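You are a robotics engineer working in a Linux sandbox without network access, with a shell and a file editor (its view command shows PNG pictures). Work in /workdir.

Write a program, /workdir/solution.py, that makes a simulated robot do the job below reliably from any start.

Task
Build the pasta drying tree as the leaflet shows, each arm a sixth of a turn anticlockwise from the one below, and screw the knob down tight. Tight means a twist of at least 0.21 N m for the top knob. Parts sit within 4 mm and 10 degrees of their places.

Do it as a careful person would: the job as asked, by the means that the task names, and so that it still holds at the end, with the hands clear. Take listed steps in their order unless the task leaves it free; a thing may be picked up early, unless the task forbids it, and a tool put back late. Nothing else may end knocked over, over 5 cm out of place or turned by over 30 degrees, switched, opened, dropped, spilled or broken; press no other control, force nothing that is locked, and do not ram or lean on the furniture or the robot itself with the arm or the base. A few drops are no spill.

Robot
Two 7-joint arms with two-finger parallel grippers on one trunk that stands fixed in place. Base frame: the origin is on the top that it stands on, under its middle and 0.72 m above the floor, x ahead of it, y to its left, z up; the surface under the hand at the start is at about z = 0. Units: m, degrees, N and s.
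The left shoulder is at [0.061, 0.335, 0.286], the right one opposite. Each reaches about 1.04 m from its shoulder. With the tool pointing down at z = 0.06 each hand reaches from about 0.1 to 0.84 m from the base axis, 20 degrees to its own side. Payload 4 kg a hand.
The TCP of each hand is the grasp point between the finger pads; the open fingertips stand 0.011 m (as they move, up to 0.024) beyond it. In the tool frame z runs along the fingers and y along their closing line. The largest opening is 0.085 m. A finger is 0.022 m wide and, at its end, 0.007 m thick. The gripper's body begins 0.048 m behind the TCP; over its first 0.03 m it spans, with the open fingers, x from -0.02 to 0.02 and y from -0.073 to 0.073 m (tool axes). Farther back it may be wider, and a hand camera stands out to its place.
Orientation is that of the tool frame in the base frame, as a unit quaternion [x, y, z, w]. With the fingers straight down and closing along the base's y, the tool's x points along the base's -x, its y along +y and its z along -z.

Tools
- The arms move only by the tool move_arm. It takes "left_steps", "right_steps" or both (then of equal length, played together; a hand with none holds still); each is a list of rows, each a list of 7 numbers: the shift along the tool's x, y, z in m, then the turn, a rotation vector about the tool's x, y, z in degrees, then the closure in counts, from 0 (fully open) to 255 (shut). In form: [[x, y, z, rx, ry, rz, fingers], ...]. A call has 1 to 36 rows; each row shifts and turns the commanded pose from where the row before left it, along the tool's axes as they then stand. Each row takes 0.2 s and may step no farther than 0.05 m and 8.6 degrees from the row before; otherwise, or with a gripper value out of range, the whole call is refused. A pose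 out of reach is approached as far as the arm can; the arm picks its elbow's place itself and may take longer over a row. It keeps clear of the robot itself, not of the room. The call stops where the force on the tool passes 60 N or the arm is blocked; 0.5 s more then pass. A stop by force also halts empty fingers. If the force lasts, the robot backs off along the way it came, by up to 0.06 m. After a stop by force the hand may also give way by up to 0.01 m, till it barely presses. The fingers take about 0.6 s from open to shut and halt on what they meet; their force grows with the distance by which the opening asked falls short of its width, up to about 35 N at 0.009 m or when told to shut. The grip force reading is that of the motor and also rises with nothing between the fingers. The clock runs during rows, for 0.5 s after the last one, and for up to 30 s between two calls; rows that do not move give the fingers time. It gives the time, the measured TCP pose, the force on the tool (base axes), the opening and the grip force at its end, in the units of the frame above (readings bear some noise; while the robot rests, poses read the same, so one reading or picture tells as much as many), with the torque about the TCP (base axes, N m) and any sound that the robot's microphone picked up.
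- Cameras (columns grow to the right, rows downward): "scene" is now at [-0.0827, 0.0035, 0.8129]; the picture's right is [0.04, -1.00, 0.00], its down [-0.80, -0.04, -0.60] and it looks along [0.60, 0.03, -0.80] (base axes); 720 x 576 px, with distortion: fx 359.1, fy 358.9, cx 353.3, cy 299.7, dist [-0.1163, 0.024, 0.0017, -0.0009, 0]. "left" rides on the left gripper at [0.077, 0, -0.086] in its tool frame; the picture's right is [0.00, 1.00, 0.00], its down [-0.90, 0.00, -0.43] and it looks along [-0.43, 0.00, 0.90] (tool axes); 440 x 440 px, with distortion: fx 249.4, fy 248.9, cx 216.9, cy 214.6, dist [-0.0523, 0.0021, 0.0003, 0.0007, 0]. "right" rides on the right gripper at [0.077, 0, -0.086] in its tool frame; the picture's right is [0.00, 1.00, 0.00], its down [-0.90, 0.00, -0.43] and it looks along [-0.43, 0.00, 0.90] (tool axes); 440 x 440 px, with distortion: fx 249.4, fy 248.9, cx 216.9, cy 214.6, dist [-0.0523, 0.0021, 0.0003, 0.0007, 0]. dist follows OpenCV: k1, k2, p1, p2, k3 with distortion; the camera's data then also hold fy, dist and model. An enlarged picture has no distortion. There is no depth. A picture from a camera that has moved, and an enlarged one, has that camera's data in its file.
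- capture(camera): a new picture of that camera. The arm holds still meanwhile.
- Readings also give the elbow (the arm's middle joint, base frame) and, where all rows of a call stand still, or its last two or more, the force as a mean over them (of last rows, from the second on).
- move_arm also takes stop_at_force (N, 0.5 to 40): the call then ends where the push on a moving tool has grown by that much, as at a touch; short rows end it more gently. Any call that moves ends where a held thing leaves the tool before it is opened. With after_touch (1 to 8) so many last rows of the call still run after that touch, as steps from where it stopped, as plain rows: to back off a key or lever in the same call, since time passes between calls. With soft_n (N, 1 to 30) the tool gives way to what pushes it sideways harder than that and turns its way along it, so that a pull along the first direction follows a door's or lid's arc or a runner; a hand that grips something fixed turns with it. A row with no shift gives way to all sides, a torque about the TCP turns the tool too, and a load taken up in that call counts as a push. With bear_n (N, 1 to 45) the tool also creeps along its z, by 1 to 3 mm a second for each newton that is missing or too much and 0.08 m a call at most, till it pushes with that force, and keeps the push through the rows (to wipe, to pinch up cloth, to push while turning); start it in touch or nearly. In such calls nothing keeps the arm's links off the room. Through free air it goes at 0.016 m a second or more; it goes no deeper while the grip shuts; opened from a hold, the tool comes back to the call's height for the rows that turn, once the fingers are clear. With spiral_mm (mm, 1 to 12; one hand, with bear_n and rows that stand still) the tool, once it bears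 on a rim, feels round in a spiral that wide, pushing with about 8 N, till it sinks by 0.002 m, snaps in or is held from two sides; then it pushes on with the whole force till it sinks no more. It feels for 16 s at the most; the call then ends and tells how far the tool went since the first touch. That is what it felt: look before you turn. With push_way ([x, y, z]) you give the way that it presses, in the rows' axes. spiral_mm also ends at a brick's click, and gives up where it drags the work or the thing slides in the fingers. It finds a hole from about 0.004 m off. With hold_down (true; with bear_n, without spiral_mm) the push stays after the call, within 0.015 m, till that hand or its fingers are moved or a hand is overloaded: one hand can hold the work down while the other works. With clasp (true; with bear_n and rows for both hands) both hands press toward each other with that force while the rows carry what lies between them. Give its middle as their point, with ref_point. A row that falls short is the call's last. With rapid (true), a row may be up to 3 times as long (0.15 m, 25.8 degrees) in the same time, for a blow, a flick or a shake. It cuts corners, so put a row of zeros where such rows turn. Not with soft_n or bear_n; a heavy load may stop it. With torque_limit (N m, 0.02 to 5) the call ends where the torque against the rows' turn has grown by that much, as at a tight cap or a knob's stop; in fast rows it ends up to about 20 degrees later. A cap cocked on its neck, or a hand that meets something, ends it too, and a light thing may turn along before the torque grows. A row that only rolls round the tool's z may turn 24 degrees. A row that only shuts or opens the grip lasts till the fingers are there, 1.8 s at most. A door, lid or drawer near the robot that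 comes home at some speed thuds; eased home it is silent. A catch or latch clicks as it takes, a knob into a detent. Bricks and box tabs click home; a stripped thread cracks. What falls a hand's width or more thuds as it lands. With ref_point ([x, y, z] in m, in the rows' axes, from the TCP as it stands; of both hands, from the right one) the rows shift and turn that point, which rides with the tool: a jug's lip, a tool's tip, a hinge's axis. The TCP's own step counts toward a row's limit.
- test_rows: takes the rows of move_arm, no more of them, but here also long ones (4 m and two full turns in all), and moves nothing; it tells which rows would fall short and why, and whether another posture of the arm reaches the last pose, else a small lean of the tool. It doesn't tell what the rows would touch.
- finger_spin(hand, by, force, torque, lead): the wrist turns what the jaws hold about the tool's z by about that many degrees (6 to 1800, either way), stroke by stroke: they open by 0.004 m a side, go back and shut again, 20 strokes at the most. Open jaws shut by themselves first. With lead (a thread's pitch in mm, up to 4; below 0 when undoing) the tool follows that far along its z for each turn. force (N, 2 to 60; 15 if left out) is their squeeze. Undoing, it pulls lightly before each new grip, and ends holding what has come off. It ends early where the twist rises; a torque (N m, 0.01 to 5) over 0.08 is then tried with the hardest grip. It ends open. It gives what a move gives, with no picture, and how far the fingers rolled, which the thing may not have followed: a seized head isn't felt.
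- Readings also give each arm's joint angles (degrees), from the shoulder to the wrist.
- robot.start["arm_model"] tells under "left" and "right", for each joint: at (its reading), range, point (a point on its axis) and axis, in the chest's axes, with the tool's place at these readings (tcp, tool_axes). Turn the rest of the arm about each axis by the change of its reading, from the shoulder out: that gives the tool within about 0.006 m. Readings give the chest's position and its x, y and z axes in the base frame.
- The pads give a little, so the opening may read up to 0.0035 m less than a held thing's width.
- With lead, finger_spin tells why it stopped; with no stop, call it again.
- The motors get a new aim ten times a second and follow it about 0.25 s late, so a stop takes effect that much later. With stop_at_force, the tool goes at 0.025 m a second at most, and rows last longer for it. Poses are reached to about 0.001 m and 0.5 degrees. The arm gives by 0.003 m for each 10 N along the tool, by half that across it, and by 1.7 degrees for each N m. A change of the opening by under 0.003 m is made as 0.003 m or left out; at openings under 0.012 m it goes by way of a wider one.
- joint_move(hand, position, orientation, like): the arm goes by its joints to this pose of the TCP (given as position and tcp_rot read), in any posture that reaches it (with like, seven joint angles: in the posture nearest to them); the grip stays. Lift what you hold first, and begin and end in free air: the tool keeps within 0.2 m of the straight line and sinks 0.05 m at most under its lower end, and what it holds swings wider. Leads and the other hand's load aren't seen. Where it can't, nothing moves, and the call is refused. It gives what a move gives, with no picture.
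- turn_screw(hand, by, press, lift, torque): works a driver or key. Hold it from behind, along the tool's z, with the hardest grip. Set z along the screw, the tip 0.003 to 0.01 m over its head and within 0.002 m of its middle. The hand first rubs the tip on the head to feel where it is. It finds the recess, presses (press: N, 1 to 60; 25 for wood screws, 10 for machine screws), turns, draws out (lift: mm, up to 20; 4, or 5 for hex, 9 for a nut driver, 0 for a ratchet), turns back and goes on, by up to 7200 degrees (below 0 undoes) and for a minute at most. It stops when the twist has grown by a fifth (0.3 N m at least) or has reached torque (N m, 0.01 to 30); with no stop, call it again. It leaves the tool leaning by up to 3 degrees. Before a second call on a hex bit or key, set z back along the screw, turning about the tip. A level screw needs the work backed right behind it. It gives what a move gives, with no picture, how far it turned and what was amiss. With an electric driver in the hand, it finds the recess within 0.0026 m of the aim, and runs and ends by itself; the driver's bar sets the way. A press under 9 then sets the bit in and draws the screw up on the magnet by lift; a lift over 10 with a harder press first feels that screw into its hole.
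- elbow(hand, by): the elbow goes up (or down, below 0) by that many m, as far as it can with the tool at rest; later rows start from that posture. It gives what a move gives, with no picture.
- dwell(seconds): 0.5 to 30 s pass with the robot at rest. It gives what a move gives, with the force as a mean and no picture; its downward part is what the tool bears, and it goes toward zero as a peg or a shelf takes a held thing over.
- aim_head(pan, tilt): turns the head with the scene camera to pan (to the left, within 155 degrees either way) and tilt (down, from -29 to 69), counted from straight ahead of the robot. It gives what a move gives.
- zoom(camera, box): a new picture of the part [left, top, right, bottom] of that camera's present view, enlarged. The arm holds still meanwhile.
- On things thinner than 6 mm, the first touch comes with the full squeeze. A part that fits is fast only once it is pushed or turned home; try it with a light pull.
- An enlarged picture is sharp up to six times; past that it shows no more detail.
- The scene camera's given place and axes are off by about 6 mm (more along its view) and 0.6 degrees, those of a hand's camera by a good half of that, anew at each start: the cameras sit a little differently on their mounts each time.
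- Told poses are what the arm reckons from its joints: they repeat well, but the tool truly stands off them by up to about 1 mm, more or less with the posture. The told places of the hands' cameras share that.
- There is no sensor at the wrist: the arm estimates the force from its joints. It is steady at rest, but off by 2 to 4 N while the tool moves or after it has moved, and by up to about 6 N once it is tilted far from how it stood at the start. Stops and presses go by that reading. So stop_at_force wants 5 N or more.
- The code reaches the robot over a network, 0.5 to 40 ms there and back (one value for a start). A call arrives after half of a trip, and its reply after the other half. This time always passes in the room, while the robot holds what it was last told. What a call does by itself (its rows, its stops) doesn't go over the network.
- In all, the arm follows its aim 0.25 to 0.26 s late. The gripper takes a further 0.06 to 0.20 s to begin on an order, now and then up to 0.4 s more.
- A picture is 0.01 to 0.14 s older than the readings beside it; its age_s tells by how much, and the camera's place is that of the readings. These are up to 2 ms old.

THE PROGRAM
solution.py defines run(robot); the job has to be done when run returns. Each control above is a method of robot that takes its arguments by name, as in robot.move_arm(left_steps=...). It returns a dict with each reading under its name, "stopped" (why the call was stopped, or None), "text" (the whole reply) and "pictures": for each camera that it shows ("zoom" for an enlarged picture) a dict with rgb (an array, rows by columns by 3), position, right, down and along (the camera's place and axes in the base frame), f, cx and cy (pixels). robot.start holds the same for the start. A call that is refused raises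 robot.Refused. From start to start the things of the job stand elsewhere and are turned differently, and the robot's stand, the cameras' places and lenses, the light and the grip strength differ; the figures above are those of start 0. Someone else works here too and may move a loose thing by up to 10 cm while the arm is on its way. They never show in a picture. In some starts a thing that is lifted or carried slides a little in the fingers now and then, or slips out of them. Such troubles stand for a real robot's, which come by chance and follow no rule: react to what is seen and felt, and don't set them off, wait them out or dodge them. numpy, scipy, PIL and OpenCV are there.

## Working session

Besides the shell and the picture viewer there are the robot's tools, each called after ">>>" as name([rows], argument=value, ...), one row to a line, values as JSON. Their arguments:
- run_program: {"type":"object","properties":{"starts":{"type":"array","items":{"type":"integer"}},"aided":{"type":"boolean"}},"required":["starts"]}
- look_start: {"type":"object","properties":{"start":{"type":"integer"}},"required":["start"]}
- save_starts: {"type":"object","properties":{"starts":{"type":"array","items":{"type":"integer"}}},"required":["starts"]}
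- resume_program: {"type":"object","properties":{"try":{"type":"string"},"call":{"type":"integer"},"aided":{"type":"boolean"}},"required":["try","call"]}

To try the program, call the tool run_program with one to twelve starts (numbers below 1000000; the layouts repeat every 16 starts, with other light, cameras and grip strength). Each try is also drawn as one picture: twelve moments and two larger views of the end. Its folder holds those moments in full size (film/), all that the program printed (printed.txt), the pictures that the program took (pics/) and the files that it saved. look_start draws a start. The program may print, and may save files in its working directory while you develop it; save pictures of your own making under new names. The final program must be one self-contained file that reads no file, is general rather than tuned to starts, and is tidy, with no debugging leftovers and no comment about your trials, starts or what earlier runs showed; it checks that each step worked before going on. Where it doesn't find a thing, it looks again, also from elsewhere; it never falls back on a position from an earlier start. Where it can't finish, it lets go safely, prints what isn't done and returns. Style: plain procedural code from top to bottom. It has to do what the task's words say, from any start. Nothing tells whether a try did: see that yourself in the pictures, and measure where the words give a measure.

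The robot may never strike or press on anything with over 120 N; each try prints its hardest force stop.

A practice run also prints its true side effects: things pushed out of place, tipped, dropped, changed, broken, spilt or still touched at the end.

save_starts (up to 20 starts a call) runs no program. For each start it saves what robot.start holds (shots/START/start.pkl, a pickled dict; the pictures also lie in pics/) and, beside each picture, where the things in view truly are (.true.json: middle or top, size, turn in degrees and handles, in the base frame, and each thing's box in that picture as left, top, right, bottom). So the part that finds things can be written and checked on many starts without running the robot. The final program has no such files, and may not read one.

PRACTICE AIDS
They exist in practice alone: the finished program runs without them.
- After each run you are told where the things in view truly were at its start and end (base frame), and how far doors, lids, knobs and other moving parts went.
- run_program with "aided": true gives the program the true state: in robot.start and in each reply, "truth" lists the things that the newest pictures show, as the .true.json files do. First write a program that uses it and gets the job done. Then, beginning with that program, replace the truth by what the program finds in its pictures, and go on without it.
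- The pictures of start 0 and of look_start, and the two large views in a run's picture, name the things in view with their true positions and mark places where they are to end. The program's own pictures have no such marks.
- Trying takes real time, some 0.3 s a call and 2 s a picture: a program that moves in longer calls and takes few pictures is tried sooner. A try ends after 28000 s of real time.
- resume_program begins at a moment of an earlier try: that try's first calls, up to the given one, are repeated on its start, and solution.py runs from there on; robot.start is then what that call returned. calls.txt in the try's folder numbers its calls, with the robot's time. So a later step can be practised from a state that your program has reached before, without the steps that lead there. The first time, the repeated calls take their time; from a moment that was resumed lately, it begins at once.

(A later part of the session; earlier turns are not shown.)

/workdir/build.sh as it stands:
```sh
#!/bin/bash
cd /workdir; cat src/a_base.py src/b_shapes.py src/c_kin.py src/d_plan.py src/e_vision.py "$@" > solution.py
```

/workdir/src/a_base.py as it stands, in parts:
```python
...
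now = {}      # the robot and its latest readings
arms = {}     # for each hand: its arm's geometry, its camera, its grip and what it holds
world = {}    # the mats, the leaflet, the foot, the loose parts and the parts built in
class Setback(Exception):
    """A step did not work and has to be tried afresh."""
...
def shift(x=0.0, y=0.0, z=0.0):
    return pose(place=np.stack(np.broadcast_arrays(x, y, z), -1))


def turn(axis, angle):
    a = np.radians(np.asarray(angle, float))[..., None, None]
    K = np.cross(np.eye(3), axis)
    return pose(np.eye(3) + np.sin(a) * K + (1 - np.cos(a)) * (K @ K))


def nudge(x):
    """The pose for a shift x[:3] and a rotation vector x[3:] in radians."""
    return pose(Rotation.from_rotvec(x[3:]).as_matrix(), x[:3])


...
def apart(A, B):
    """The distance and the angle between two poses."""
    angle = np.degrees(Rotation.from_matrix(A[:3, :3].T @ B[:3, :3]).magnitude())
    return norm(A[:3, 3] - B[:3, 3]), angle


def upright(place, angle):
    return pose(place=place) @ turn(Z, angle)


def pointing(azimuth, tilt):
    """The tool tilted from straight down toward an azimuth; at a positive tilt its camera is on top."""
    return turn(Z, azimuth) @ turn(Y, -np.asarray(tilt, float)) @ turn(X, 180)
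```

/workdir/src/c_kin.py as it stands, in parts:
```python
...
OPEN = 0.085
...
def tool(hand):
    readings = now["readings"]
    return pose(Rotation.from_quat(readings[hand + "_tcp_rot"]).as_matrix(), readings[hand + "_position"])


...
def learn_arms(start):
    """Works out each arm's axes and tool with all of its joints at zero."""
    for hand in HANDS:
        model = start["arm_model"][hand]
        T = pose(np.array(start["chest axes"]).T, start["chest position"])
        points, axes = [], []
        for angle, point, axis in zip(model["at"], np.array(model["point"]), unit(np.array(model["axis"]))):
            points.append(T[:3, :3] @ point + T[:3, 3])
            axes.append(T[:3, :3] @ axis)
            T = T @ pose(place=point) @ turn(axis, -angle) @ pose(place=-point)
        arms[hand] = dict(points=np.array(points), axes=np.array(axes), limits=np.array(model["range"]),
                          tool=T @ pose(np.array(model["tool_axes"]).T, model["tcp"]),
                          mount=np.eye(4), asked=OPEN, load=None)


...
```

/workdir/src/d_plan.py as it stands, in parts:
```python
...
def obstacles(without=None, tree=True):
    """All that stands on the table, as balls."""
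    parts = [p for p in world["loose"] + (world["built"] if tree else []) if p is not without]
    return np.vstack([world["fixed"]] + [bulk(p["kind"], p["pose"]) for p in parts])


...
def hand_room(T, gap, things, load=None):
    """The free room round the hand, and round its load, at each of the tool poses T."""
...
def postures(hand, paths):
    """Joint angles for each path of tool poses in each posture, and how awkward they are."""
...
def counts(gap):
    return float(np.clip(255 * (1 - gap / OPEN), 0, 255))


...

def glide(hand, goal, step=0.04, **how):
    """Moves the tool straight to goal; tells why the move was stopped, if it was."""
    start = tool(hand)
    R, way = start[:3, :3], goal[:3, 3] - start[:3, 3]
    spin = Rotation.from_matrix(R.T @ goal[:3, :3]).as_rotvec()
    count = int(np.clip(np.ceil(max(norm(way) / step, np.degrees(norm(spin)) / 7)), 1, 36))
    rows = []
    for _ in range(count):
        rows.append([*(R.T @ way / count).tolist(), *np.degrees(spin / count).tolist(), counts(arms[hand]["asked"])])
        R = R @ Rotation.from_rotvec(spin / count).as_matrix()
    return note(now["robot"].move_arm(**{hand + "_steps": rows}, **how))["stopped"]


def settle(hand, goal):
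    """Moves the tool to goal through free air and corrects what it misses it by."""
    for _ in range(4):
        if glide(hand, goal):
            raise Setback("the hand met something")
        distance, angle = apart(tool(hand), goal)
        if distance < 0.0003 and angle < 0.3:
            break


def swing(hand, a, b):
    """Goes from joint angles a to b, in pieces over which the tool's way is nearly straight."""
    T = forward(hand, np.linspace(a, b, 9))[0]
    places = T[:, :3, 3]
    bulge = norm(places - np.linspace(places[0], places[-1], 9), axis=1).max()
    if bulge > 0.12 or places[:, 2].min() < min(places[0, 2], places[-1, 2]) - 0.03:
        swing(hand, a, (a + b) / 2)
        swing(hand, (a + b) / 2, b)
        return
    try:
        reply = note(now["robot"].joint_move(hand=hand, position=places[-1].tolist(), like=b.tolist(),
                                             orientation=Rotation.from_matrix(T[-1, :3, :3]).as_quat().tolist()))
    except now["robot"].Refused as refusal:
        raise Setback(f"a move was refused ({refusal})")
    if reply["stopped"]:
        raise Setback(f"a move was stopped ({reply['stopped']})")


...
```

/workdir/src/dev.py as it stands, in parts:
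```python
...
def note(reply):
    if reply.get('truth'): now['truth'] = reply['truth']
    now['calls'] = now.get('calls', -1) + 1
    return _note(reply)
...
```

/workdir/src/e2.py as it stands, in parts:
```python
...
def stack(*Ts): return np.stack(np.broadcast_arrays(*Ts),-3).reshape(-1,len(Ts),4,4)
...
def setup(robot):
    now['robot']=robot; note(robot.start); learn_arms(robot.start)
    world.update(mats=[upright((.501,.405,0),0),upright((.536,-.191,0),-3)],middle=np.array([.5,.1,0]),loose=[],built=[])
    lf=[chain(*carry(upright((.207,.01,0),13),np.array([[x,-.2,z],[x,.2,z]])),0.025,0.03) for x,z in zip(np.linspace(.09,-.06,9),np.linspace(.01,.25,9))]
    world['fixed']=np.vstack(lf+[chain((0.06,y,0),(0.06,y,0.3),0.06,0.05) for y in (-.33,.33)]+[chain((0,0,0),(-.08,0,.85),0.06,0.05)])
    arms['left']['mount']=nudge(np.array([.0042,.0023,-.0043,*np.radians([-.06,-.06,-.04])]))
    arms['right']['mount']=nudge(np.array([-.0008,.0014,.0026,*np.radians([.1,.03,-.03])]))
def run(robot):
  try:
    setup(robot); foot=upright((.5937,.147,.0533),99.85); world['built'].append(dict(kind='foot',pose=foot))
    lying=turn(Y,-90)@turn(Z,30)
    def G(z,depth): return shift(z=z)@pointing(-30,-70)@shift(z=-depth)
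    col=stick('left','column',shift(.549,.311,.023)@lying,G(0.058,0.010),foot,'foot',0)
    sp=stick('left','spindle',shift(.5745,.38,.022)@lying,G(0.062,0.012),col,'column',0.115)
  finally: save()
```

>>> run_program(starts=[0], aided=true)

```text
start 0: the program crashed; ended at 1 s after 1 calls; force stops 0; side effects: none; picture: runs/007_start0/film.png
truly, at the start (base frame, m): pasta tree foot middle [0.594, 0.147, 0.027], turned 100.0 degrees; wooden column middle [0.504, 0.311, 0.023], turned 90.0 degrees; hex spindle middle [0.5, 0.38, 0.022], turned 90.0 degrees; drying arm middle [0.599, -0.334, 0.007], turned 1.0 degrees; spacer ring middle [0.623, 0.541, 0.012], turned -74.0 degrees; drying arm middle [0.515, -0.255, 0.015], turned -3.0 degrees; spacer ring middle [0.564, 0.53, 0.015], turned 104.0 degrees; drying arm middle [0.551, -0.214, 0.015], turned 177.0 degrees; spacer ring middle [0.621, 0.424, 0.015], turned 35.0 degrees; drying arm middle [0.52, -0.169, 0.015], turned -3.0 degrees; spacer ring middle [0.374, 0.413, 0.015], turned 180.0 degrees; drying arm middle [0.556, -0.128, 0.015], turned 177.0 degrees; spacer ring middle [0.544, 0.467, 0.015], turned -136.0 degrees; drying arm middle [0.525, -0.083, 0.015], turned -3.0 degrees; top knob middle [0.627, 0.487, 0.027], turned 71.0 degrees; pasta tree leaflet middle [0.207, 0.01, 0.133], turned 103.0 degrees
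truly, at the end (base frame, m): pasta tree foot middle [0.594, 0.147, 0.027], turned 100.0 degrees; wooden column middle [0.504, 0.311, 0.023], turned 90.0 degrees; hex spindle middle [0.5, 0.38, 0.022], turned 90.0 degrees; drying arm middle [0.599, -0.334, 0.007], turned 1.0 degrees; spacer ring middle [0.623, 0.541, 0.012], turned -74.0 degrees; drying arm middle [0.515, -0.255, 0.015], turned -3.0 degrees; spacer ring middle [0.564, 0.53, 0.015], turned 104.0 degrees; drying arm middle [0.551, -0.214, 0.015], turned 177.0 degrees; spacer ring middle [0.621, 0.424, 0.015], turned 35.0 degrees; drying arm middle [0.52, -0.169, 0.015], turned -3.0 degrees; spacer ring middle [0.374, 0.413, 0.015], turned 180.0 degrees; drying arm middle [0.556, -0.128, 0.015], turned 177.0 degrees; spacer ring middle [0.544, 0.467, 0.015], turned -136.0 degrees; drying arm middle [0.525, -0.083, 0.015], turned -3.0 degrees; top knob middle [0.627, 0.487, 0.027], turned 71.0 degrees; pasta tree leaflet middle [0.207, 0.01, 0.133], turned 103.0 degrees
go left 0 inf 0 of 1 [ 56.  65.  97. 132. -87.  74.  80.]
Traceback (most recent call last):
  File "solution.py", line 813, in run
    col=stick('left','column',shift(.549,.311,.023)@lying,G(0.058,0.010),foot,'foot',0)
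  File "solution.py", line 769, in stick
    go(hand,stack(P@G@shift(z=-0.08),P@G),gap,0.001)
    ~~^^^^^^^^^^^^^^^^^^^^^^^^^^^^^^^^^^^^^^^^^^^^^^
  File "solution.py", line 764, in go
    if not np.isfinite(c[i]): raise Setback('none')
                              ^^^^^^^^^^^^^^^^^^^^^
<run_path>.Setback: none
```

```bash
cd /workdir && cat > off.py <<'E'
# offline helpers
import pickle,json,glob,sys,types
def load(*extra):
    return ''.join(open('/workdir/src/'+f).read() for f in ('a_base.py','b_shapes.py','c_kin.py','d_plan.py','e_vision.py')+extra)
def start_of(n): return pickle.load(open(f'/workdir/shots/{n}/start.pkl','rb'))
E
cat > tmp/t1.py <<'E'
import sys; sys.path.insert(0,'/workdir')
from off import *
exec(load('dev.py','e2.py'))
setup(types.SimpleNamespace(start=start_of(0)))
foot=upright((.5937,.147,.0533),99.85); world['built'].append(dict(kind='foot',pose=foot))
lying=turn(Y,-90)@turn(Z,30)
P=shift(.549,.311,.023)@lying
for tilt in (-90,-80,-70,-60):
  G=shift(z=.058)@pointing(-30,tilt)@shift(z=-.01)
  paths=stack(P@G@shift(z=-0.08),P@G)
  q,c=postures('left',paths); print(tilt,paths[0,1,:3,:].round(3).tolist(),np.sort(c[0])[:4],hand_room(paths[0],.046,obstacles()))
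  print(q[0,c[0].argmin()].round(), norm(paths[0,:,:3,3]-.3095*paths[0,:,:3,2]-arms['left']['points'][1],axis=1))
E
python tmp/t1.py; python - <<'E'
import json,glob
f=glob.glob('/workdir/shots/0/pics/*scene*.true.json')[0]
for t in json.load(open(f))['things']: print(t)
E
```

```text
-90 [[1.0, 0.0, -0.0, 0.491], [-0.0, -1.0, -0.0, 0.311], [0.0, 0.0, -1.0, 0.033]] [0.     0.1406 0.1406 0.5625] [0.0828 0.0028]
[[  3.  30.   0. 106.   0.  44.  -3.]
 [  3.  39.  -0. 109.   0.  31.  -3.]] [0.4529 0.4355]
-80 [[0.985, -0.0, 0.174, 0.489], [-0.0, -1.0, -0.0, 0.311], [0.174, 0.0, -0.985, 0.033]] [0.5636 0.5636 0.6711 0.6913] [0.0799 0.0011]
[[-21.  27. -32. 119.  31.  31. -33.]
 [-14.  39. -24. 120.  49.  21. -50.]] [0.3853 0.3799]
-70 [[0.94, -0.0, 0.342, 0.488], [-0.0, -1.0, -0.0, 0.311], [0.342, 0.0, -0.94, 0.032]] [3.9578 3.9578 3.9578 3.9578] [ 0.0749 -0.0002]
[[  47.   33.   59.  132.  -77.   30.   72.]
 [  35.   44.   45.  130. -104.   29.   95.]] [0.3162 0.3249]
-60 [[0.866, -0.0, 0.5, 0.486], [0.0, -1.0, -0.0, 0.311], [0.5, 0.0, -0.866, 0.032]] [inf inf inf inf] [ 0.0682 -0.0011]
[[  56.   66.   95.  144. -103.   74.   95.]
 [  52.   77.   82.  140. -118.   75.   95.]] [0.247  0.2728]
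{'name': 'pasta tree foot', 'centre': [0.594, 0.147, 0.027], 'size': [0.16, 0.16, 0.053], 'yaw': 100.0, 'tilt': 0, 'foot_top_z': [0.0, 0.053], 'box': [288, 253, 343, 300]}
{'name': 'wooden column', 'centre': [0.504, 0.311, 0.023], 'size': [0.03, 0.03, 0.141], 'yaw': 90.0, 'tilt': 90, 'foot_top_z': [0.007, 0.039], 'box': [243, 274, 263, 320]}
{'name': 'hex spindle', 'centre': [0.5, 0.38, 0.022], 'size': [0.026, 0.026, 0.201], 'yaw': 90.0, 'tilt': 90, 'foot_top_z': [0.009, 0.035], 'box': [219, 268, 241, 328]}
{'name': 'drying arm', 'centre': [0.599, -0.334, 0.007], 'size': [0.174, 0.028, 0.014], 'yaw': 1.0, 'tilt': 0, 'foot_top_z': [0.0, 0.014], 'box': [474, 257, 491, 306]}
{'name': 'spacer ring', 'centre': [0.623, 0.541, 0.012], 'size': [0.025, 0.025, 0.014], 'yaw': -74.0, 'tilt': 30, 'foot_top_z': [-0.002, 0.026], 'box': [185, 260, 194, 269]}
{'name': 'drying arm', 'centre': [0.515, -0.255, 0.015], 'size': [0.174, 0.028, 0.014], 'yaw': -3.0, 'tilt': 0, 'foot_top_z': [0.008, 0.022], 'box': [454, 275, 467, 329]}
{'name': 'spacer ring', 'centre': [0.564, 0.53, 0.015], 'size': [0.025, 0.025, 0.014], 'yaw': 104.0, 'tilt': 0, 'foot_top_z': [0.008, 0.022], 'box': [181, 274, 191, 284]}
{'name': 'drying arm', 'centre': [0.551, -0.214, 0.015], 'size': [0.174, 0.028, 0.014], 'yaw': 177.0, 'tilt': 0, 'foot_top_z': [0.008, 0.022], 'box': [436, 266, 447, 316]}
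{'name': 'spacer ring', 'centre': [0.621, 0.424, 0.015], 'size': [0.025, 0.025, 0.014], 'yaw': 35.0, 'tilt': 0, 'foot_top_z': [0.008, 0.022], 'box': [221, 260, 230, 270]}
{'name': 'drying arm', 'centre': [0.52, -0.169, 0.015], 'size': [0.174, 0.028, 0.014], 'yaw': -3.0, 'tilt': 0, 'foot_top_z': [0.008, 0.022], 'box': [423, 273, 433, 326]}
{'name': 'spacer ring', 'centre': [0.374, 0.413, 0.015], 'size': [0.025, 0.025, 0.014], 'yaw': 180.0, 'tilt': 0, 'foot_top_z': [0.008, 0.022], 'box': [200, 331, 212, 342]}
{'name': 'drying arm', 'centre': [0.556, -0.128, 0.015], 'size': [0.174, 0.028, 0.014], 'yaw': 177.0, 'tilt': 0, 'foot_top_z': [0.008, 0.022], 'box': [407, 269, 414, 314]}
{'name': 'spacer ring', 'centre': [0.544, 0.467, 0.015], 'size': [0.025, 0.025, 0.014], 'yaw': -136.0, 'tilt': 0, 'foot_top_z': [0.008, 0.022], 'box': [199, 280, 210, 289]}
{'name': 'drying arm', 'centre': [0.525, -0.083, 0.015], 'size': [0.174, 0.028, 0.014], 'yaw': -3.0, 'tilt': 0, 'foot_top_z': [0.008, 0.022], 'box': [390, 271, 401, 324]}
{'name': 'top knob', 'centre': [0.627, 0.487, 0.027], 'size': [0.032, 0.032, 0.038], 'yaw': 71.0, 'tilt': 0, 'foot_top_z': [0.008, 0.046], 'box': [198, 253, 212, 268]}
{'name': 'pasta tree leaflet', 'centre': [0.207, 0.01, 0.133], 'size': [0.42, 0.193, 0.265], 'yaw': 103.0, 'tilt': 0, 'foot_top_z': [0.0, 0.265], 'box': [234, 356, 488, 467]}
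```

```bash
cd /workdir && sed -i 's/pointing(-30,-70)/pointing(-30,-78)/; s/G(0.058,0.010)/G(0.058,0.013)/; s/G(0.062,0.012)/G(0.062,0.015)/' src/e2.py && ./build.sh src/dev.py src/e2.py
```

```text
(no output)
```

>>> run_program(starts=[0], aided=true)

```text
start 0: the program ran to its end; ended at 77 s after 72 calls; force stops 0; side effects: none; picture: runs/008_start0/film.png
truly, at the start (base frame, m): pasta tree foot middle [0.594, 0.147, 0.027], turned 100.0 degrees; wooden column middle [0.504, 0.311, 0.023], turned 90.0 degrees; hex spindle middle [0.5, 0.38, 0.022], turned 90.0 degrees; drying arm middle [0.599, -0.334, 0.007], turned 1.0 degrees; spacer ring middle [0.623, 0.541, 0.012], turned -74.0 degrees; drying arm middle [0.515, -0.255, 0.015], turned -3.0 degrees; spacer ring middle [0.564, 0.53, 0.015], turned 104.0 degrees; drying arm middle [0.551, -0.214, 0.015], turned 177.0 degrees; spacer ring middle [0.621, 0.424, 0.015], turned 35.0 degrees; drying arm middle [0.52, -0.169, 0.015], turned -3.0 degrees; spacer ring middle [0.374, 0.413, 0.015], turned 180.0 degrees; drying arm middle [0.556, -0.128, 0.015], turned 177.0 degrees; spacer ring middle [0.544, 0.467, 0.015], turned -136.0 degrees; drying arm middle [0.525, -0.083, 0.015], turned -3.0 degrees; top knob middle [0.627, 0.487, 0.027], turned 71.0 degrees; pasta tree leaflet middle [0.207, 0.01, 0.133], turned 103.0 degrees
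truly, at the end (base frame, m): pasta tree foot middle [0.594, 0.147, 0.027], turned 100.0 degrees; wooden column middle [0.594, 0.147, 0.098], turned -141.0 degrees; hex spindle middle [0.594, 0.147, 0.243], turned -140.0 degrees; drying arm middle [0.599, -0.334, 0.007], turned 1.0 degrees; spacer ring middle [0.623, 0.541, 0.012], turned -74.0 degrees; drying arm middle [0.515, -0.255, 0.015], turned -3.0 degrees; spacer ring middle [0.564, 0.53, 0.015], turned 104.0 degrees; drying arm middle [0.551, -0.214, 0.015], turned 177.0 degrees; spacer ring middle [0.621, 0.424, 0.015], turned 35.0 degrees; drying arm middle [0.52, -0.169, 0.015], turned -3.0 degrees; spacer ring middle [0.374, 0.413, 0.015], turned 180.0 degrees; drying arm middle [0.556, -0.128, 0.015], turned 177.0 degrees; spacer ring middle [0.544, 0.467, 0.015], turned -136.0 degrees; drying arm middle [0.525, -0.083, 0.015], turned -3.0 degrees; top knob middle [0.627, 0.487, 0.027], turned 71.0 degrees; pasta tree leaflet middle [0.207, 0.01, 0.133], turned 103.0 degrees
left [0.5862, 0.1585, 0.1138] F [-3.3, 2.6, 2.3] M [-0.34, -0.5, 0.34] gap 0.0296 34.5 None 
    [-0.4  0.3  0.2] lean 0.5 head -0.5
  [32] 37.8 zero left [0.5862, 0.1586, 0.1138] F [-3.2, 2.7, 2.7] M [-0.32, -0.5, 0.33] gap 0.0296 34.4 None 
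  [34] 39.1 open left [0.5861, 0.1586, 0.1136] F [-2.4, 1.5, -1.5] M [-0.31, -0.52, 0.39] gap 0.0464 0.0 None 
  [35] 40.0 back left [0.5465, 0.2146, 0.1263] F [-2.4, 2.8, -1.9] M [-0.23, -0.61, 0.09] gap 0.0464 0.1 None 
placed [-0.8  0.6 -0.1] lean 0.6 head 2.3 0.598204542403198
go left 0 1.3 1 of 1 [ 30.  35.  54. 117. -53.  41.  57.]
spindle [574.1 378.9  22.3] lean 89.9 head 89.4 0.7440871969743414 [0.0052 0.4999 0.8661]
  [45] 52.0 at left [0.5089, 0.3795, 0.0372] F [-1.4, 0.1, -1.0] M [0.0, -0.31, 0.0] gap 0.0285 0.0 None 
  [46] 53.3 shut left [0.5089, 0.3791, 0.0371] F [-0.9, 0.4, -1.4] M [-0.03, -0.33, 0.05] gap 0.0136 34.4 None 
  [47] 54.4 lift left [0.509, 0.38, 0.1274] F [-1.0, -0.1, -2.5] M [0.1, -0.32, 0.01] gap 0.0136 34.5 None 
held moved [-0.7  0.1 -0.4] lean 0.3 head 0.1 0.8047844606198824
go left 0 2.8 4 of 6 [ -11.   32.    0.  126. -112.   69.  -21.]
  miss (np.float64(0.000972999206626613), np.float64(0.37618733096250456))
held moved [0.6 0.4 0.3] lean 0.4 head -0.6 0.7536480504303308
target [593.8 147.1  53.3] lean 0.1 head 159.5 0.8567050955156847
  miss (np.float64(0.0007594145020607241), np.float64(0.14127732993872094))
held moved [ 0.2 -0.1 -0.1] lean 0.0 head 0.3 0.7468061787500223
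target [593.9 146.9  53.3] lean 0.1 head 159.5 0.8050751317138248
  [64] 70.0 above left [0.5848, 0.1586, 0.2622] F [-1.6, 1.7, -1.6] M [-0.02, -0.52, 0.19] gap 0.0136 35.0 None 
  [65] 71.1 down left [0.5851, 0.1588, 0.2538] F [-1.7, 3.2, -1.4] M [-0.17, -0.45, 0.13] gap 0.0136 34.8 None 
    [-0.1 -0.4 20.1] lean 0.1 head -0.0
  [66] 72.4 down left [0.5841, 0.1586, 0.2409] F [-1.8, 2.5, -2.0] M [-0.09, -0.43, 0.27] gap 0.0136 34.7 None 
    [0.7 0.1 7.2] lean 0.1 head -0.0
  [67] 73.5 down left [0.5847, 0.1583, 0.2338] F [-3.3, 3.4, 3.7] M [-0.21, -0.32, 0.19] gap 0.0136 34.3 None 
    [-0.4  0.2  0.2] lean 0.4 head -0.1
  [68] 74.2 zero left [0.5848, 0.1583, 0.2338] F [-3.2, 3.5, 3.5] M [-0.23, -0.33, 0.19] gap 0.0136 35.1 None 
  [70] 75.7 open left [0.5846, 0.1583, 0.2338] F [-1.8, 2.6, -1.2] M [-0.18, -0.46, 0.18] gap 0.0285 0.0 None 
  [71] 76.7 back left [0.5412, 0.2115, 0.2455] F [-1.4, 2.2, -2.1] M [-0.19, -0.63, 0.16] gap 0.0285 0.0 None 
placed [ 0.6 -0.6  0.1] lean 0.1 head -0.7 0.6091242731809633
```

```bash
cd /workdir && cat runs/008_start0/printed.txt | head -24; python lv.py runs/008_start0 4 0.8; head -40 runs/008_start0/calls.txt | cut -c1-200
```

```text
go left 0 2.4 1 of 1 [-37.  34. -57. 121.  54.  38. -55.]
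column [548.7 310.1  23.5] lean 89.7 head 89.2 0.8672495570443413 [0.0081 0.5579 0.8298]
  [8] 11.8 at left [0.4884, 0.3105, 0.0366] F [-1.0, 0.3, -0.7] M [-0.03, -0.37, 0.06] gap 0.0464 0.0 None 
  [9] 13.4 shut left [0.4883, 0.3103, 0.037] F [-1.7, 0.9, 2.3] M [-0.15, -0.1, 0.02] gap 0.0296 35.2 None 
  [10] 14.5 lift left [0.4884, 0.3107, 0.1275] F [-0.4, -0.3, -1.5] M [-0.05, -0.16, -0.02] gap 0.0296 34.7 None 
held moved [-0.4 -0.1 -0.3] lean 0.2 head 0.2 0.9230094239840142
go left 1 2.9 3 of 6 [ -12.   52.    0.  123. -112.   76.   -5.]
  miss (np.float64(0.001096542122203073), np.float64(0.11583260790550097))
held moved [ 0.3  0.2 -0. ] lean 0.3 head -0.2 0.8908223613937781
target [594.  147.4  53.2] lean 0.1 head 99.8 0.8669494816416932
  miss (np.float64(0.0009124252878650701), np.float64(0.45993118664697935))
held moved [ 0.1 -0.2  0.3] lean 0.1 head 0.1 0.8697162242793743
target [594.  147.5  53.3] lean 0.1 head 99.5 0.800843222800805
  [28] 33.8 above left [0.5855, 0.1577, 0.1414] F [-1.3, 2.7, -2.1] M [-0.05, -0.36, 0.12] gap 0.0296 34.2 None 
  [29] 34.7 down left [0.586, 0.159, 0.1341] F [-3.0, 2.0, -1.5] M [-0.07, -0.31, 0.38] gap 0.0296 35.1 None 
    [ 0.1 -0.2 20.4] lean 0.4 head 0.1
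  [30] 36.0 down left [0.5864, 0.1582, 0.1215] F [-2.4, 2.5, -1.2] M [-0.18, -0.3, 0.39] gap 0.0296 34.3 None 
    [-0.3 -0.1  7.7] lean 0.2 head 0.1
  [31] 37.1 down left [0.5862, 0.1585, 0.1138] F [-3.3, 2.6, 2.3] M [-0.34, -0.5, 0.34] gap 0.0296 34.5 None 
    [-0.4  0.3  0.2] lean 0.5 head -0.5
  [32] 37.8 zero left [0.5862, 0.1586, 0.1138] F [-3.2, 2.7, 2.7] M [-0.32, -0.5, 0.33] gap 0.0296 34.4 None 
  [34] 39.1 open left [0.5861, 0.1586, 0.1136] F [-2.4, 1.5, -1.5] M [-0.31, -0.52, 0.39] gap 0.0464 0.0 None 
  [35] 40.0 back left [0.5465, 0.2146, 0.1263] F [-2.4, 2.8, -1.9] M [-0.23, -0.61, 0.09] gap 0.0464 0.1 None 
placed [-0.8  0.6 -0.1] lean 0.6 head 2.3 0.598204542403198
1 0.9 s move_arm
2 6.8 s joint_move
3 6.8 s zoom
4 7.8 s move_arm
5 8.6 s move_arm
6 9.3 s move_arm
7 10.1 s move_arm
8 11.8 s move_arm
9 13.4 s move_arm
10 14.5 s move_arm
11 14.5 s zoom
12 18.0 s joint_move
13 21.1 s joint_move
14 25.0 s joint_move
15 25.7 s move_arm
16 26.4 s move_arm
17 27.1 s move_arm
18 27.9 s move_arm
19 27.9 s zoom
20 28.7 s move_arm
21 29.4 s move_arm
22 30.1 s move_arm
23 30.8 s move_arm
24 30.8 s zoom
25 31.6 s move_arm
26 32.4 s move_arm
27 33.0 s move_arm
28 33.8 s move_arm
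29 34.7 s move_arm
30 36.0 s move_arm
31 37.1 s move_arm
32 37.8 s move_arm
33 37.8 s zoom
34 39.1 s move_arm
35 40.0 s move_arm
36 40.0 s zoom
37 41.3 s move_arm
38 44.5 s joint_move
39 46.8 s joint_move
40 46.8 s zoom
```

View /workdir/tmp/a.png

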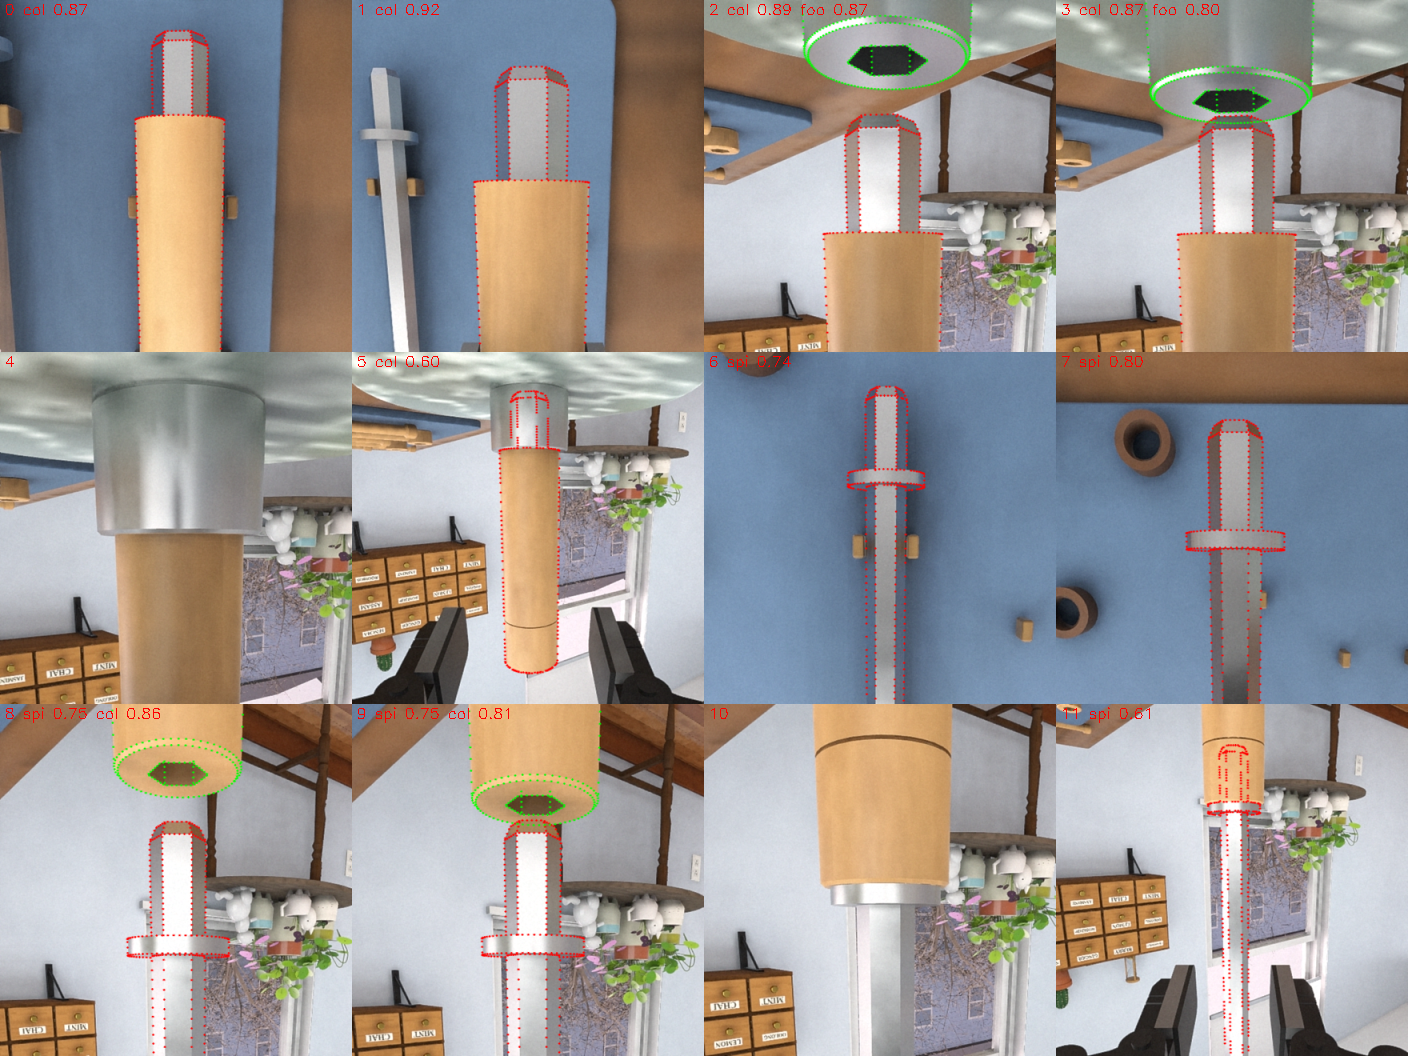

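```bash
cd /workdir && cat > src/e3.py <<'E'
def run(robot):
    print(list(robot.start))
    now['robot']=robot; note(robot.start)
    import os; print(os.getcwd(), os.path.exists('/workdir/shots/0/start.pkl'))
    h='left'
    T0=tool(h)
    def step(d,tag,n=1,**how):
        R=tool(h)[:3,:3]; v=R.T@np.array(d)/1000/n
        note(robot.move_arm(left_steps=[[*v.tolist(),0,0,0,170]]*n,**how))
        T=tool(h); print(tag,d,((T[:3,3]-T0[:3,3])*1000).round(1),np.degrees(Rotation.from_matrix(T[:3,:3]@T0[:3,:3].T).as_rotvec()).round(2),now['readings']['left_force'],now['readings']['time'])
    for i in range(3): step([0,0,0],'zero')
    for i in range(8): step([0.3,0,0],'x')
    for i in range(6): step([-0.4,0,0],'x')
    for i in range(5): step([0,0.5,0],'y')
    for i in range(4): step([0,0,1],'z')
    for i in range(3): step([0,0,-1],'z')
    for i in range(2): step([0,0,0],'zero')
    for d in ([-10,0,0],[10,0,0],[0,10,0],[0,-10,0],[0,0,10],[0,0,-10],[0,0,0]): step(d,'big')
    for d in ([-10,0,0],[10,0,0],[0,10,0],[0,-10,0],[0,0,10],[0,0,-10],[0,0,0]): step(d,'slow',5)
    note(robot.dwell(seconds=2)); step([0,0,0],'dwelt')
E
./build.sh src/dev.py src/e3.py
```

```text
(no output)
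```

>>> resume_program(try="008_start0", call=71, aided=true)

```text
start 0: the program ran to its end; ended at 117 s after 47 calls; force stops 0; side effects: none; picture: runs/009_start0/film.png
truly, at the start (base frame, m): pasta tree foot middle [0.594, 0.147, 0.027], turned 100.0 degrees; wooden column middle [0.504, 0.311, 0.023], turned 90.0 degrees; hex spindle middle [0.5, 0.38, 0.022], turned 90.0 degrees; drying arm middle [0.599, -0.334, 0.007], turned 1.0 degrees; spacer ring middle [0.623, 0.541, 0.012], turned -74.0 degrees; drying arm middle [0.515, -0.255, 0.015], turned -3.0 degrees; spacer ring middle [0.564, 0.53, 0.015], turned 104.0 degrees; drying arm middle [0.551, -0.214, 0.015], turned 177.0 degrees; spacer ring middle [0.621, 0.424, 0.015], turned 35.0 degrees; drying arm middle [0.52, -0.169, 0.015], turned -3.0 degrees; spacer ring middle [0.374, 0.413, 0.015], turned 180.0 degrees; drying arm middle [0.556, -0.128, 0.015], turned 177.0 degrees; spacer ring middle [0.544, 0.467, 0.015], turned -136.0 degrees; drying arm middle [0.525, -0.083, 0.015], turned -3.0 degrees; top knob middle [0.627, 0.487, 0.027], turned 71.0 degrees; pasta tree leaflet middle [0.207, 0.01, 0.133], turned 103.0 degrees
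truly, at the end (base frame, m): pasta tree foot middle [0.594, 0.147, 0.027], turned 100.0 degrees; wooden column middle [0.594, 0.147, 0.098], turned -141.0 degrees; hex spindle middle [0.594, 0.147, 0.243], turned -140.0 degrees; drying arm middle [0.599, -0.334, 0.007], turned 1.0 degrees; spacer ring middle [0.623, 0.541, 0.012], turned -74.0 degrees; drying arm middle [0.515, -0.255, 0.015], turned -3.0 degrees; spacer ring middle [0.564, 0.53, 0.015], turned 104.0 degrees; drying arm middle [0.551, -0.214, 0.015], turned 177.0 degrees; spacer ring middle [0.621, 0.424, 0.015], turned 35.0 degrees; drying arm middle [0.52, -0.169, 0.015], turned -3.0 degrees; spacer ring middle [0.374, 0.413, 0.015], turned 180.0 degrees; drying arm middle [0.556, -0.128, 0.015], turned 177.0 degrees; spacer ring middle [0.544, 0.467, 0.015], turned -136.0 degrees; drying arm middle [0.525, -0.083, 0.015], turned -3.0 degrees; top knob middle [0.627, 0.487, 0.027], turned 71.0 degrees; pasta tree leaflet middle [0.207, 0.01, 0.133], turned 103.0 degrees
.06 -0.18] [-2.2, 1.8, -0.2] 85.8
x [-0.4, 0, 0] [ 1.2 -0.9 -0.3] [-0.05 -0.06 -0.18] [-1.8, 2.6, -0.3] 86.5
x [-0.4, 0, 0] [ 1.3 -0.9 -0.2] [-0.05 -0.06 -0.18] [-1.6, 2.5, -0.2] 87.3
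x [-0.4, 0, 0] [ 1.3 -0.9 -0.2] [-0.05 -0.06 -0.18] [-1.6, 2.4, -0.1] 88.0
x [-0.4, 0, 0] [ 0.1 -0.8 -0.3] [-0.05 -0.06 -0.18] [-0.7, 2.1, -1.4] 88.7
y [0, 0.5, 0] [ 0.2 -0.8 -0.2] [-0.05 -0.06 -0.18] [-0.9, 2.5, -1.2] 89.4
y [0, 0.5, 0] [ 0.   0.5 -0.3] [-0.05 -0.06 -0.18] [-2.1, 1.8, -1.7] 90.1
y [0, 0.5, 0] [ 0.   0.4 -0.4] [-0.11 -0.03 -0.1 ] [-2.2, 2.0, -1.4] 90.8
y [0, 0.5, 0] [ 0.   1.5 -0.3] [-0.08 -0.12 -0.22] [-2.2, 1.8, -2.0] 91.5
y [0, 0.5, 0] [ 0.   1.4 -0.4] [-0.11 -0.03 -0.1 ] [-2.2, 1.8, -2.0] 92.2
z [0, 0, 1] [0.  1.3 0.7] [-0.01  0.02 -0.21] [-3.6, 1.3, -1.1] 92.9
z [0, 0, 1] [-0.1  1.3  1.9] [-0.01  0.02 -0.21] [-2.5, 1.0, -2.3] 93.6
z [0, 0, 1] [-0.1  1.3  2.5] [ 0.01  0.02 -0.07] [-2.3, 2.1, -1.7] 94.3
z [0, 0, 1] [0.1 1.3 3.8] [-0.01  0.02 -0.21] [-1.9, 1.7, -2.1] 95.0
z [0, 0, -1] [0.1 1.3 2.8] [-0.05 -0.06 -0.18] [-2.1, 2.3, -2.4] 95.7
z [0, 0, -1] [-0.1  1.1  1.5] [-0.05 -0.06 -0.18] [-2.9, 2.3, -1.7] 96.4
z [0, 0, -1] [-0.3  1.2  0.5] [-0.11 -0.03 -0.1 ] [-2.3, 2.6, -1.0] 97.2
zero [0, 0, 0] [-0.3  1.2  0.5] [-0.11 -0.03 -0.1 ] [-2.3, 2.4, -0.8] 97.8
zero [0, 0, 0] [-0.3  1.2  0.6] [-0.05 -0.06 -0.18] [-2.2, 2.4, -0.9] 98.6
big [-10, 0, 0] [-9.5  2.   0.8] [-0.03 -0.07 -0.04] [-2.0, 3.6, -1.1] 99.3
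big [10, 0, 0] [-0.1  1.1  0.8] [ 0.06 -0.01 -0.29] [-3.1, 1.6, -1.8] 100.0
big [0, 10, 0] [ 0.1 11.5  0.8] [-0.05 -0.06 -0.18] [-1.5, 1.7, -1.2] 100.7
big [0, -10, 0] [-0.2  1.7  0.3] [-0.01  0.02 -0.21] [-2.5, 2.8, -1.1] 101.4
big [0, 0, 10] [-0.4  1.2 10.9] [-0.01  0.02 -0.21] [-1.6, 2.1, -2.3] 102.1
big [0, 0, -10] [-0.3  1.2  1.1] [-0.01  0.02 -0.21] [-2.5, 2.6, -0.8] 102.8
big [0, 0, 0] [-0.3  1.3  1.4] [-0.05 -0.06 -0.18] [-2.6, 2.4, -0.8] 103.5
slow [-10, 0, 0] [-9.6  1.8  0.6] [-0.05 -0.06 -0.18] [-2.0, 1.5, -0.4] 105.0
slow [10, 0, 0] [-0.2  1.8  0.1] [-0.01  0.02 -0.21] [-2.6, 0.8, -2.2] 106.6
slow [0, 10, 0] [ 0.1 11.9  0.6] [-0.11 -0.03 -0.1 ] [-1.5, 2.0, -1.6] 108.1
slow [0, -10, 0] [0.  1.8 0.5] [-0.02  0.03 -0.36] [-2.1, 1.6, -2.2] 109.6
slow [0, 0, 10] [-0.3  1.7 10.7] [-0.05 -0.06 -0.18] [-1.6, 1.2, -1.2] 111.1
slow [0, 0, -10] [-0.3  1.3  0.8] [-0.05 -0.06 -0.18] [-2.4, 1.8, -0.3] 112.6
slow [0, 0, 0] [-0.3  1.3  1. ] [-0.05 -0.06 -0.18] [-2.3, 1.9, -0.3] 114.1
dwelt [0, 0, 0] [-0.3  1.3  1. ] [-0.05 -0.06 -0.18] [-2.3, 1.8, -0.2] 117.3
```

```bash
cd /workdir && head -18 runs/009_start0/printed.txt
```

```text
['stopped', 'text', 'time', 'left_position', 'left_tcp_rot', 'left_force', 'left_torque', 'left_finger_gap', 'left_grip_force', 'left_joint angles', 'left_elbow', 'right_position', 'right_tcp_rot', 'right_force', 'right_torque', 'right_finger_gap', 'right_grip_force', 'right_joint angles', 'right_elbow', "left joints allow a turn about the tool's z of", 'chest position', 'chest axes', 'head pan, tilt', 'truth', 'pictures', 'arm_model']
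/workdir/runs/009_start0 True
zero [0, 0, 0] [ 0.1 -0.5 -0.1] [-0.11 -0.03 -0.1 ] [-1.7, 1.8, -1.2] 77.4
zero [0, 0, 0] [ 0.1 -0.5 -0.1] [-0.01  0.02 -0.21] [-1.8, 1.8, -1.1] 78.1
zero [0, 0, 0] [ 0.1 -0.5  0. ] [-0.05 -0.06 -0.18] [-1.8, 1.7, -1.1] 78.8
x [0.3, 0, 0] [ 0.1 -0.5 -0.1] [-0.05 -0.06 -0.18] [-1.7, 1.7, -1.1] 79.5
x [0.3, 0, 0] [ 1.3 -0.6  0.2] [-0.05 -0.06 -0.18] [-2.3, 2.3, -0.9] 80.2
x [0.3, 0, 0] [ 0.9 -0.6  0.2] [-0.11 -0.03 -0.1 ] [-1.9, 1.7, -1.0] 80.9
x [0.3, 0, 0] [ 1.9 -0.5  0.3] [-0.05 -0.06 -0.18] [-1.9, 2.0, -1.9] 81.6
x [0.3, 0, 0] [ 1.8 -0.5  0.1] [-0.01  0.02 -0.21] [-2.0, 2.2, -1.5] 82.3
x [0.3, 0, 0] [ 1.8 -0.5  0.2] [-0.05 -0.06 -0.18] [-1.8, 2.1, -1.7] 83.0
x [0.3, 0, 0] [ 1.8 -0.5  0.2] [-0.05 -0.06 -0.18] [-2.0, 2.0, -1.8] 83.7
x [0.3, 0, 0] [ 2.9 -0.3  0.2] [-0.05 -0.06 -0.18] [-1.5, 2.7, -2.2] 84.4
x [-0.4, 0, 0] [ 2.1 -0.6  0.2] [-0.11 -0.03 -0.1 ] [-2.0, 1.9, -0.1] 85.1
x [-0.4, 0, 0] [ 2.3 -0.7  0.1] [-0.05 -0.06 -0.18] [-2.2, 1.8, -0.2] 85.8
x [-0.4, 0, 0] [ 1.2 -0.9 -0.3] [-0.05 -0.06 -0.18] [-1.8, 2.6, -0.3] 86.5
x [-0.4, 0, 0] [ 1.3 -0.9 -0.2] [-0.05 -0.06 -0.18] [-1.6, 2.5, -0.2] 87.3
x [-0.4, 0, 0] [ 1.3 -0.9 -0.2] [-0.05 -0.06 -0.18] [-1.6, 2.4, -0.1] 88.0
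```

```bash
cd /workdir && python - <<'E'
s=open('src/d_plan.py').read()
a=s.index('def glide(hand'); b=s.index('def swing(hand')
s=s[:a]+'''def glide(hand, goal, step=0.04, **how):
    """Moves the tool straight to goal; tells why the move was stopped, if it was.

    The rows start from the pose last commanded, which the arm holds only to about a millimetre.
    """
    start, aim = tool(hand), arms[hand]["aim"]
    if aim is not None and apart(aim, start) < (0.002, 360):
        miss = inv(aim) @ start
        start = aim @ nudge(0.3 * np.concatenate([miss[:3, 3], Rotation.from_matrix(miss[:3, :3]).as_rotvec()]))
    R, way = start[:3, :3], goal[:3, 3] - start[:3, 3]
    spin = Rotation.from_matrix(R.T @ goal[:3, :3]).as_rotvec()
    count = int(np.clip(np.ceil(max(norm(way) / step, np.degrees(norm(spin)) / 7)), 1, 36))
    rows = []
    for _ in range(count):
        rows.append([*(R.T @ way / count).tolist(), *np.degrees(spin / count).tolist(), counts(arms[hand]["asked"])])
        R = R @ Rotation.from_rotvec(spin / count).as_matrix()
    stopped = note(now["robot"].move_arm(**{hand + "_steps": rows}, **how))["stopped"]
    arms[hand]["aim"] = None if stopped else goal
    return stopped


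def settle(hand, goal):
    """Moves the tool to goal through free air, and once more if it misses it."""
    for _ in range(3):
        stopped = glide(hand, goal)
        if stopped:
            raise Setback(f"a move was stopped ({stopped})")
        distance, angle = apart(tool(hand), goal)
        if distance < 0.001 and angle < 0.7:
            break


'''+s[b:]
s=s.replace('''    try:
        reply = note(now["robot"].joint_move''','''    arms[hand]["aim"] = None
    try:
        reply = note(now["robot"].joint_move''')
s=s.replace("apart(aim, start) < (0.002, 360)","apart(aim, start)[0] < 0.002")
open('src/d_plan.py','w').write(s)
s=open('src/c_kin.py').read()
s=s.replace("mount=np.eye(4), asked=OPEN, load=None)","mount=np.eye(4), aim=None, asked=OPEN, load=None)")
open('src/c_kin.py','w').write(s)
E
python - <<'E'
import json,glob,numpy as np
for n in range(16):
    f=sorted(glob.glob(f'/workdir/shots/{n}/pics/*scene*.true.json'))[0]
    th=json.load(open(f))['things']
    print(n,[(t['name'][:6],t['centre'],t['yaw'],t['tilt']) for t in th if t['name'] in('wooden column','hex spindle')])
E
```

```text
0 [('wooden', [0.504, 0.311, 0.023], 90.0, 90), ('hex sp', [0.5, 0.38, 0.022], 90.0, 90)]
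1 [('wooden', [0.48, 0.296, 0.023], 90.0, 90), ('hex sp', [0.475, 0.365, 0.022], 90.0, 90)]
2 [('wooden', [0.53, 0.346, 0.023], 90.0, 90), ('hex sp', [0.525, 0.415, 0.022], 90.0, 90)]
3 [('wooden', [0.516, 0.346, 0.023], 80.0, 90), ('hex sp', [0.524, 0.415, 0.022], 80.0, 90)]
4 [('wooden', [0.484, 0.308, 0.023], 92.0, 90), ('hex sp', [0.477, 0.376, 0.022], 92.0, 90)]
5 [('wooden', [0.479, 0.311, 0.023], 87.0, 90), ('hex sp', [0.478, 0.38, 0.022], 87.0, 90)]
6 [('wooden', [0.499, 0.19, 0.023], 88.0, 90), ('hex sp', [0.497, 0.259, 0.022], 88.0, 90)]
7 [('wooden', [0.499, 0.305, 0.023], 93.0, 90), ('hex sp', [0.49, 0.374, 0.022], 93.0, 90)]
8 [('wooden', [0.489, 0.313, 0.023], 90.0, 90), ('hex sp', [0.484, 0.382, 0.022], 90.0, 90)]
9 [('wooden', [0.48, 0.185, 0.023], 95.0, 90), ('hex sp', [0.469, 0.253, 0.022], 95.0, 90)]
10 [('wooden', [0.53, 0.346, 0.023], 90.0, 90), ('hex sp', [0.524, 0.415, 0.022], 90.0, 90)]
11 [('wooden', [0.468, 0.191, 0.023], 91.0, 90), ('hex sp', [0.462, 0.26, 0.022], 91.0, 90)]
12 [('wooden', [0.545, 0.349, 0.023], 88.0, 90), ('hex sp', [0.543, 0.418, 0.022], 88.0, 90)]
13 [('wooden', [0.247, 0.481, 0.023], 95.0, 90), ('hex sp', [0.236, 0.549, 0.022], 95.0, 90)]
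14 [('wooden', [0.53, 0.346, 0.023], 90.0, 90), ('hex sp', [0.525, 0.415, 0.022], 90.0, 90)]
15 [('wooden', [0.454, 0.313, 0.023], 85.0, 90), ('hex sp', [0.456, 0.382, 0.022], 85.0, 90)]
```

```bash
cd /workdir && grep -n "aim" src/d_plan.py src/c_kin.py && cat lm.py && python - <<'E'
import sys,pickle
sys.path.insert(0,'/workdir')
from off import *
exec(load())
L=pickle.load(open('runs/008_start0/log.pkl','rb'))
def at(v,px,z):
    d=v['pose'][:3,:3]@np.array([*((np.array(px)-v['centre'])/v['f']),1]); o=v['pose'][:3,3]
    return (o+d*(z-o[2])/d[2]).round(4)
for i,pts in ((0,[(132/.8,207/.8),(232/.8,207/.8)]),(1,[((373-352)/.8,187/.8),((418-352)/.8,187/.8)]),(6,[((858-704)/.8,(547-352)/.8),((912-704)/.8,(547-352)/.8),((1026-704)/.8,(630-352)/.8)]),(7,[((1345-1056)/.8,(658-352)/.8),((1263-1056)/.8,(600-352)/.8)])):
    print(i,[(at(L[i],p,0.016),at(L[i],p,0.024)) for p in pts])
E
```

```text
src/d_plan.py:169:    start, aim = tool(hand), arms[hand]["aim"]
src/d_plan.py:170:    if aim is not None and apart(aim, start)[0] < 0.002:
src/d_plan.py:171:        miss = inv(aim) @ start
src/d_plan.py:172:        start = aim @ nudge(0.3 * np.concatenate([miss[:3, 3], Rotation.from_matrix(miss[:3, :3]).as_rotvec()]))
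src/d_plan.py:181:    arms[hand]["aim"] = None if stopped else goal
src/d_plan.py:205:    arms[hand]["aim"] = None
src/c_kin.py:39:                          mount=np.eye(4), aim=None, asked=OPEN, load=None)
import sys,pickle,cv2,numpy as np
def mont(ims,nc,out,scale=1,labels=None):
    ims=[cv2.resize(np.ascontiguousarray(i[:,:,::-1]),None,fx=scale,fy=scale,interpolation=cv2.INTER_AREA) for i in ims]
    h=max(i.shape[0] for i in ims); w=max(i.shape[1] for i in ims); nr=-(-len(ims)//nc)
    M=np.zeros((nr*h,nc*w,3),np.uint8)
    for k,i in enumerate(ims):
        cv2.putText(i,str(labels[k] if labels else k),(4,14),0,0.5,(0,0,255),1)
        M[k//nc*h:k//nc*h+i.shape[0],k%nc*w:k%nc*w+i.shape[1]]=i
    cv2.imwrite(out,M)
if __name__=='__main__':
    L=pickle.load(open(sys.argv[1]+'/log.pkl','rb')); tags=sys.argv[4:]
    idx=[i for i,l in enumerate(L) if not tags or l['tag'] in tags or str(i) in tags]
    mont([L[i]['rgb'] for i in idx],int(sys.argv[2]),'tmp/a.png',float(sys.argv[3]),[f"{i} {L[i]['tag']}" for i in idx])
0 [(array([0.5198, 0.3277, 0.016 ]), array([0.5201, 0.3269, 0.024 ])), (array([0.5197, 0.2914, 0.016 ]), array([0.52 , 0.292, 0.024]))]
1 [(array([0.5504, 0.3905, 0.016 ]), array([0.5502, 0.3874, 0.024 ])), (array([0.5503, 0.3686, 0.016 ]), array([0.5501, 0.3663, 0.024 ]))]
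6 [(array([0.5499, 0.3891, 0.016 ]), array([0.5499, 0.3886, 0.024 ])), (array([0.5499, 0.3695, 0.016 ]), array([0.5499, 0.3698, 0.024 ])), (array([0.5197, 0.3264, 0.016 ]), array([0.5208, 0.3284, 0.024 ]))]
7 [(array([0.5209, 0.3267, 0.016 ]), array([0.5226, 0.3285, 0.024 ])), (array([0.5504, 0.369 , 0.016 ]), array([0.551 , 0.3692, 0.024 ]))]
```

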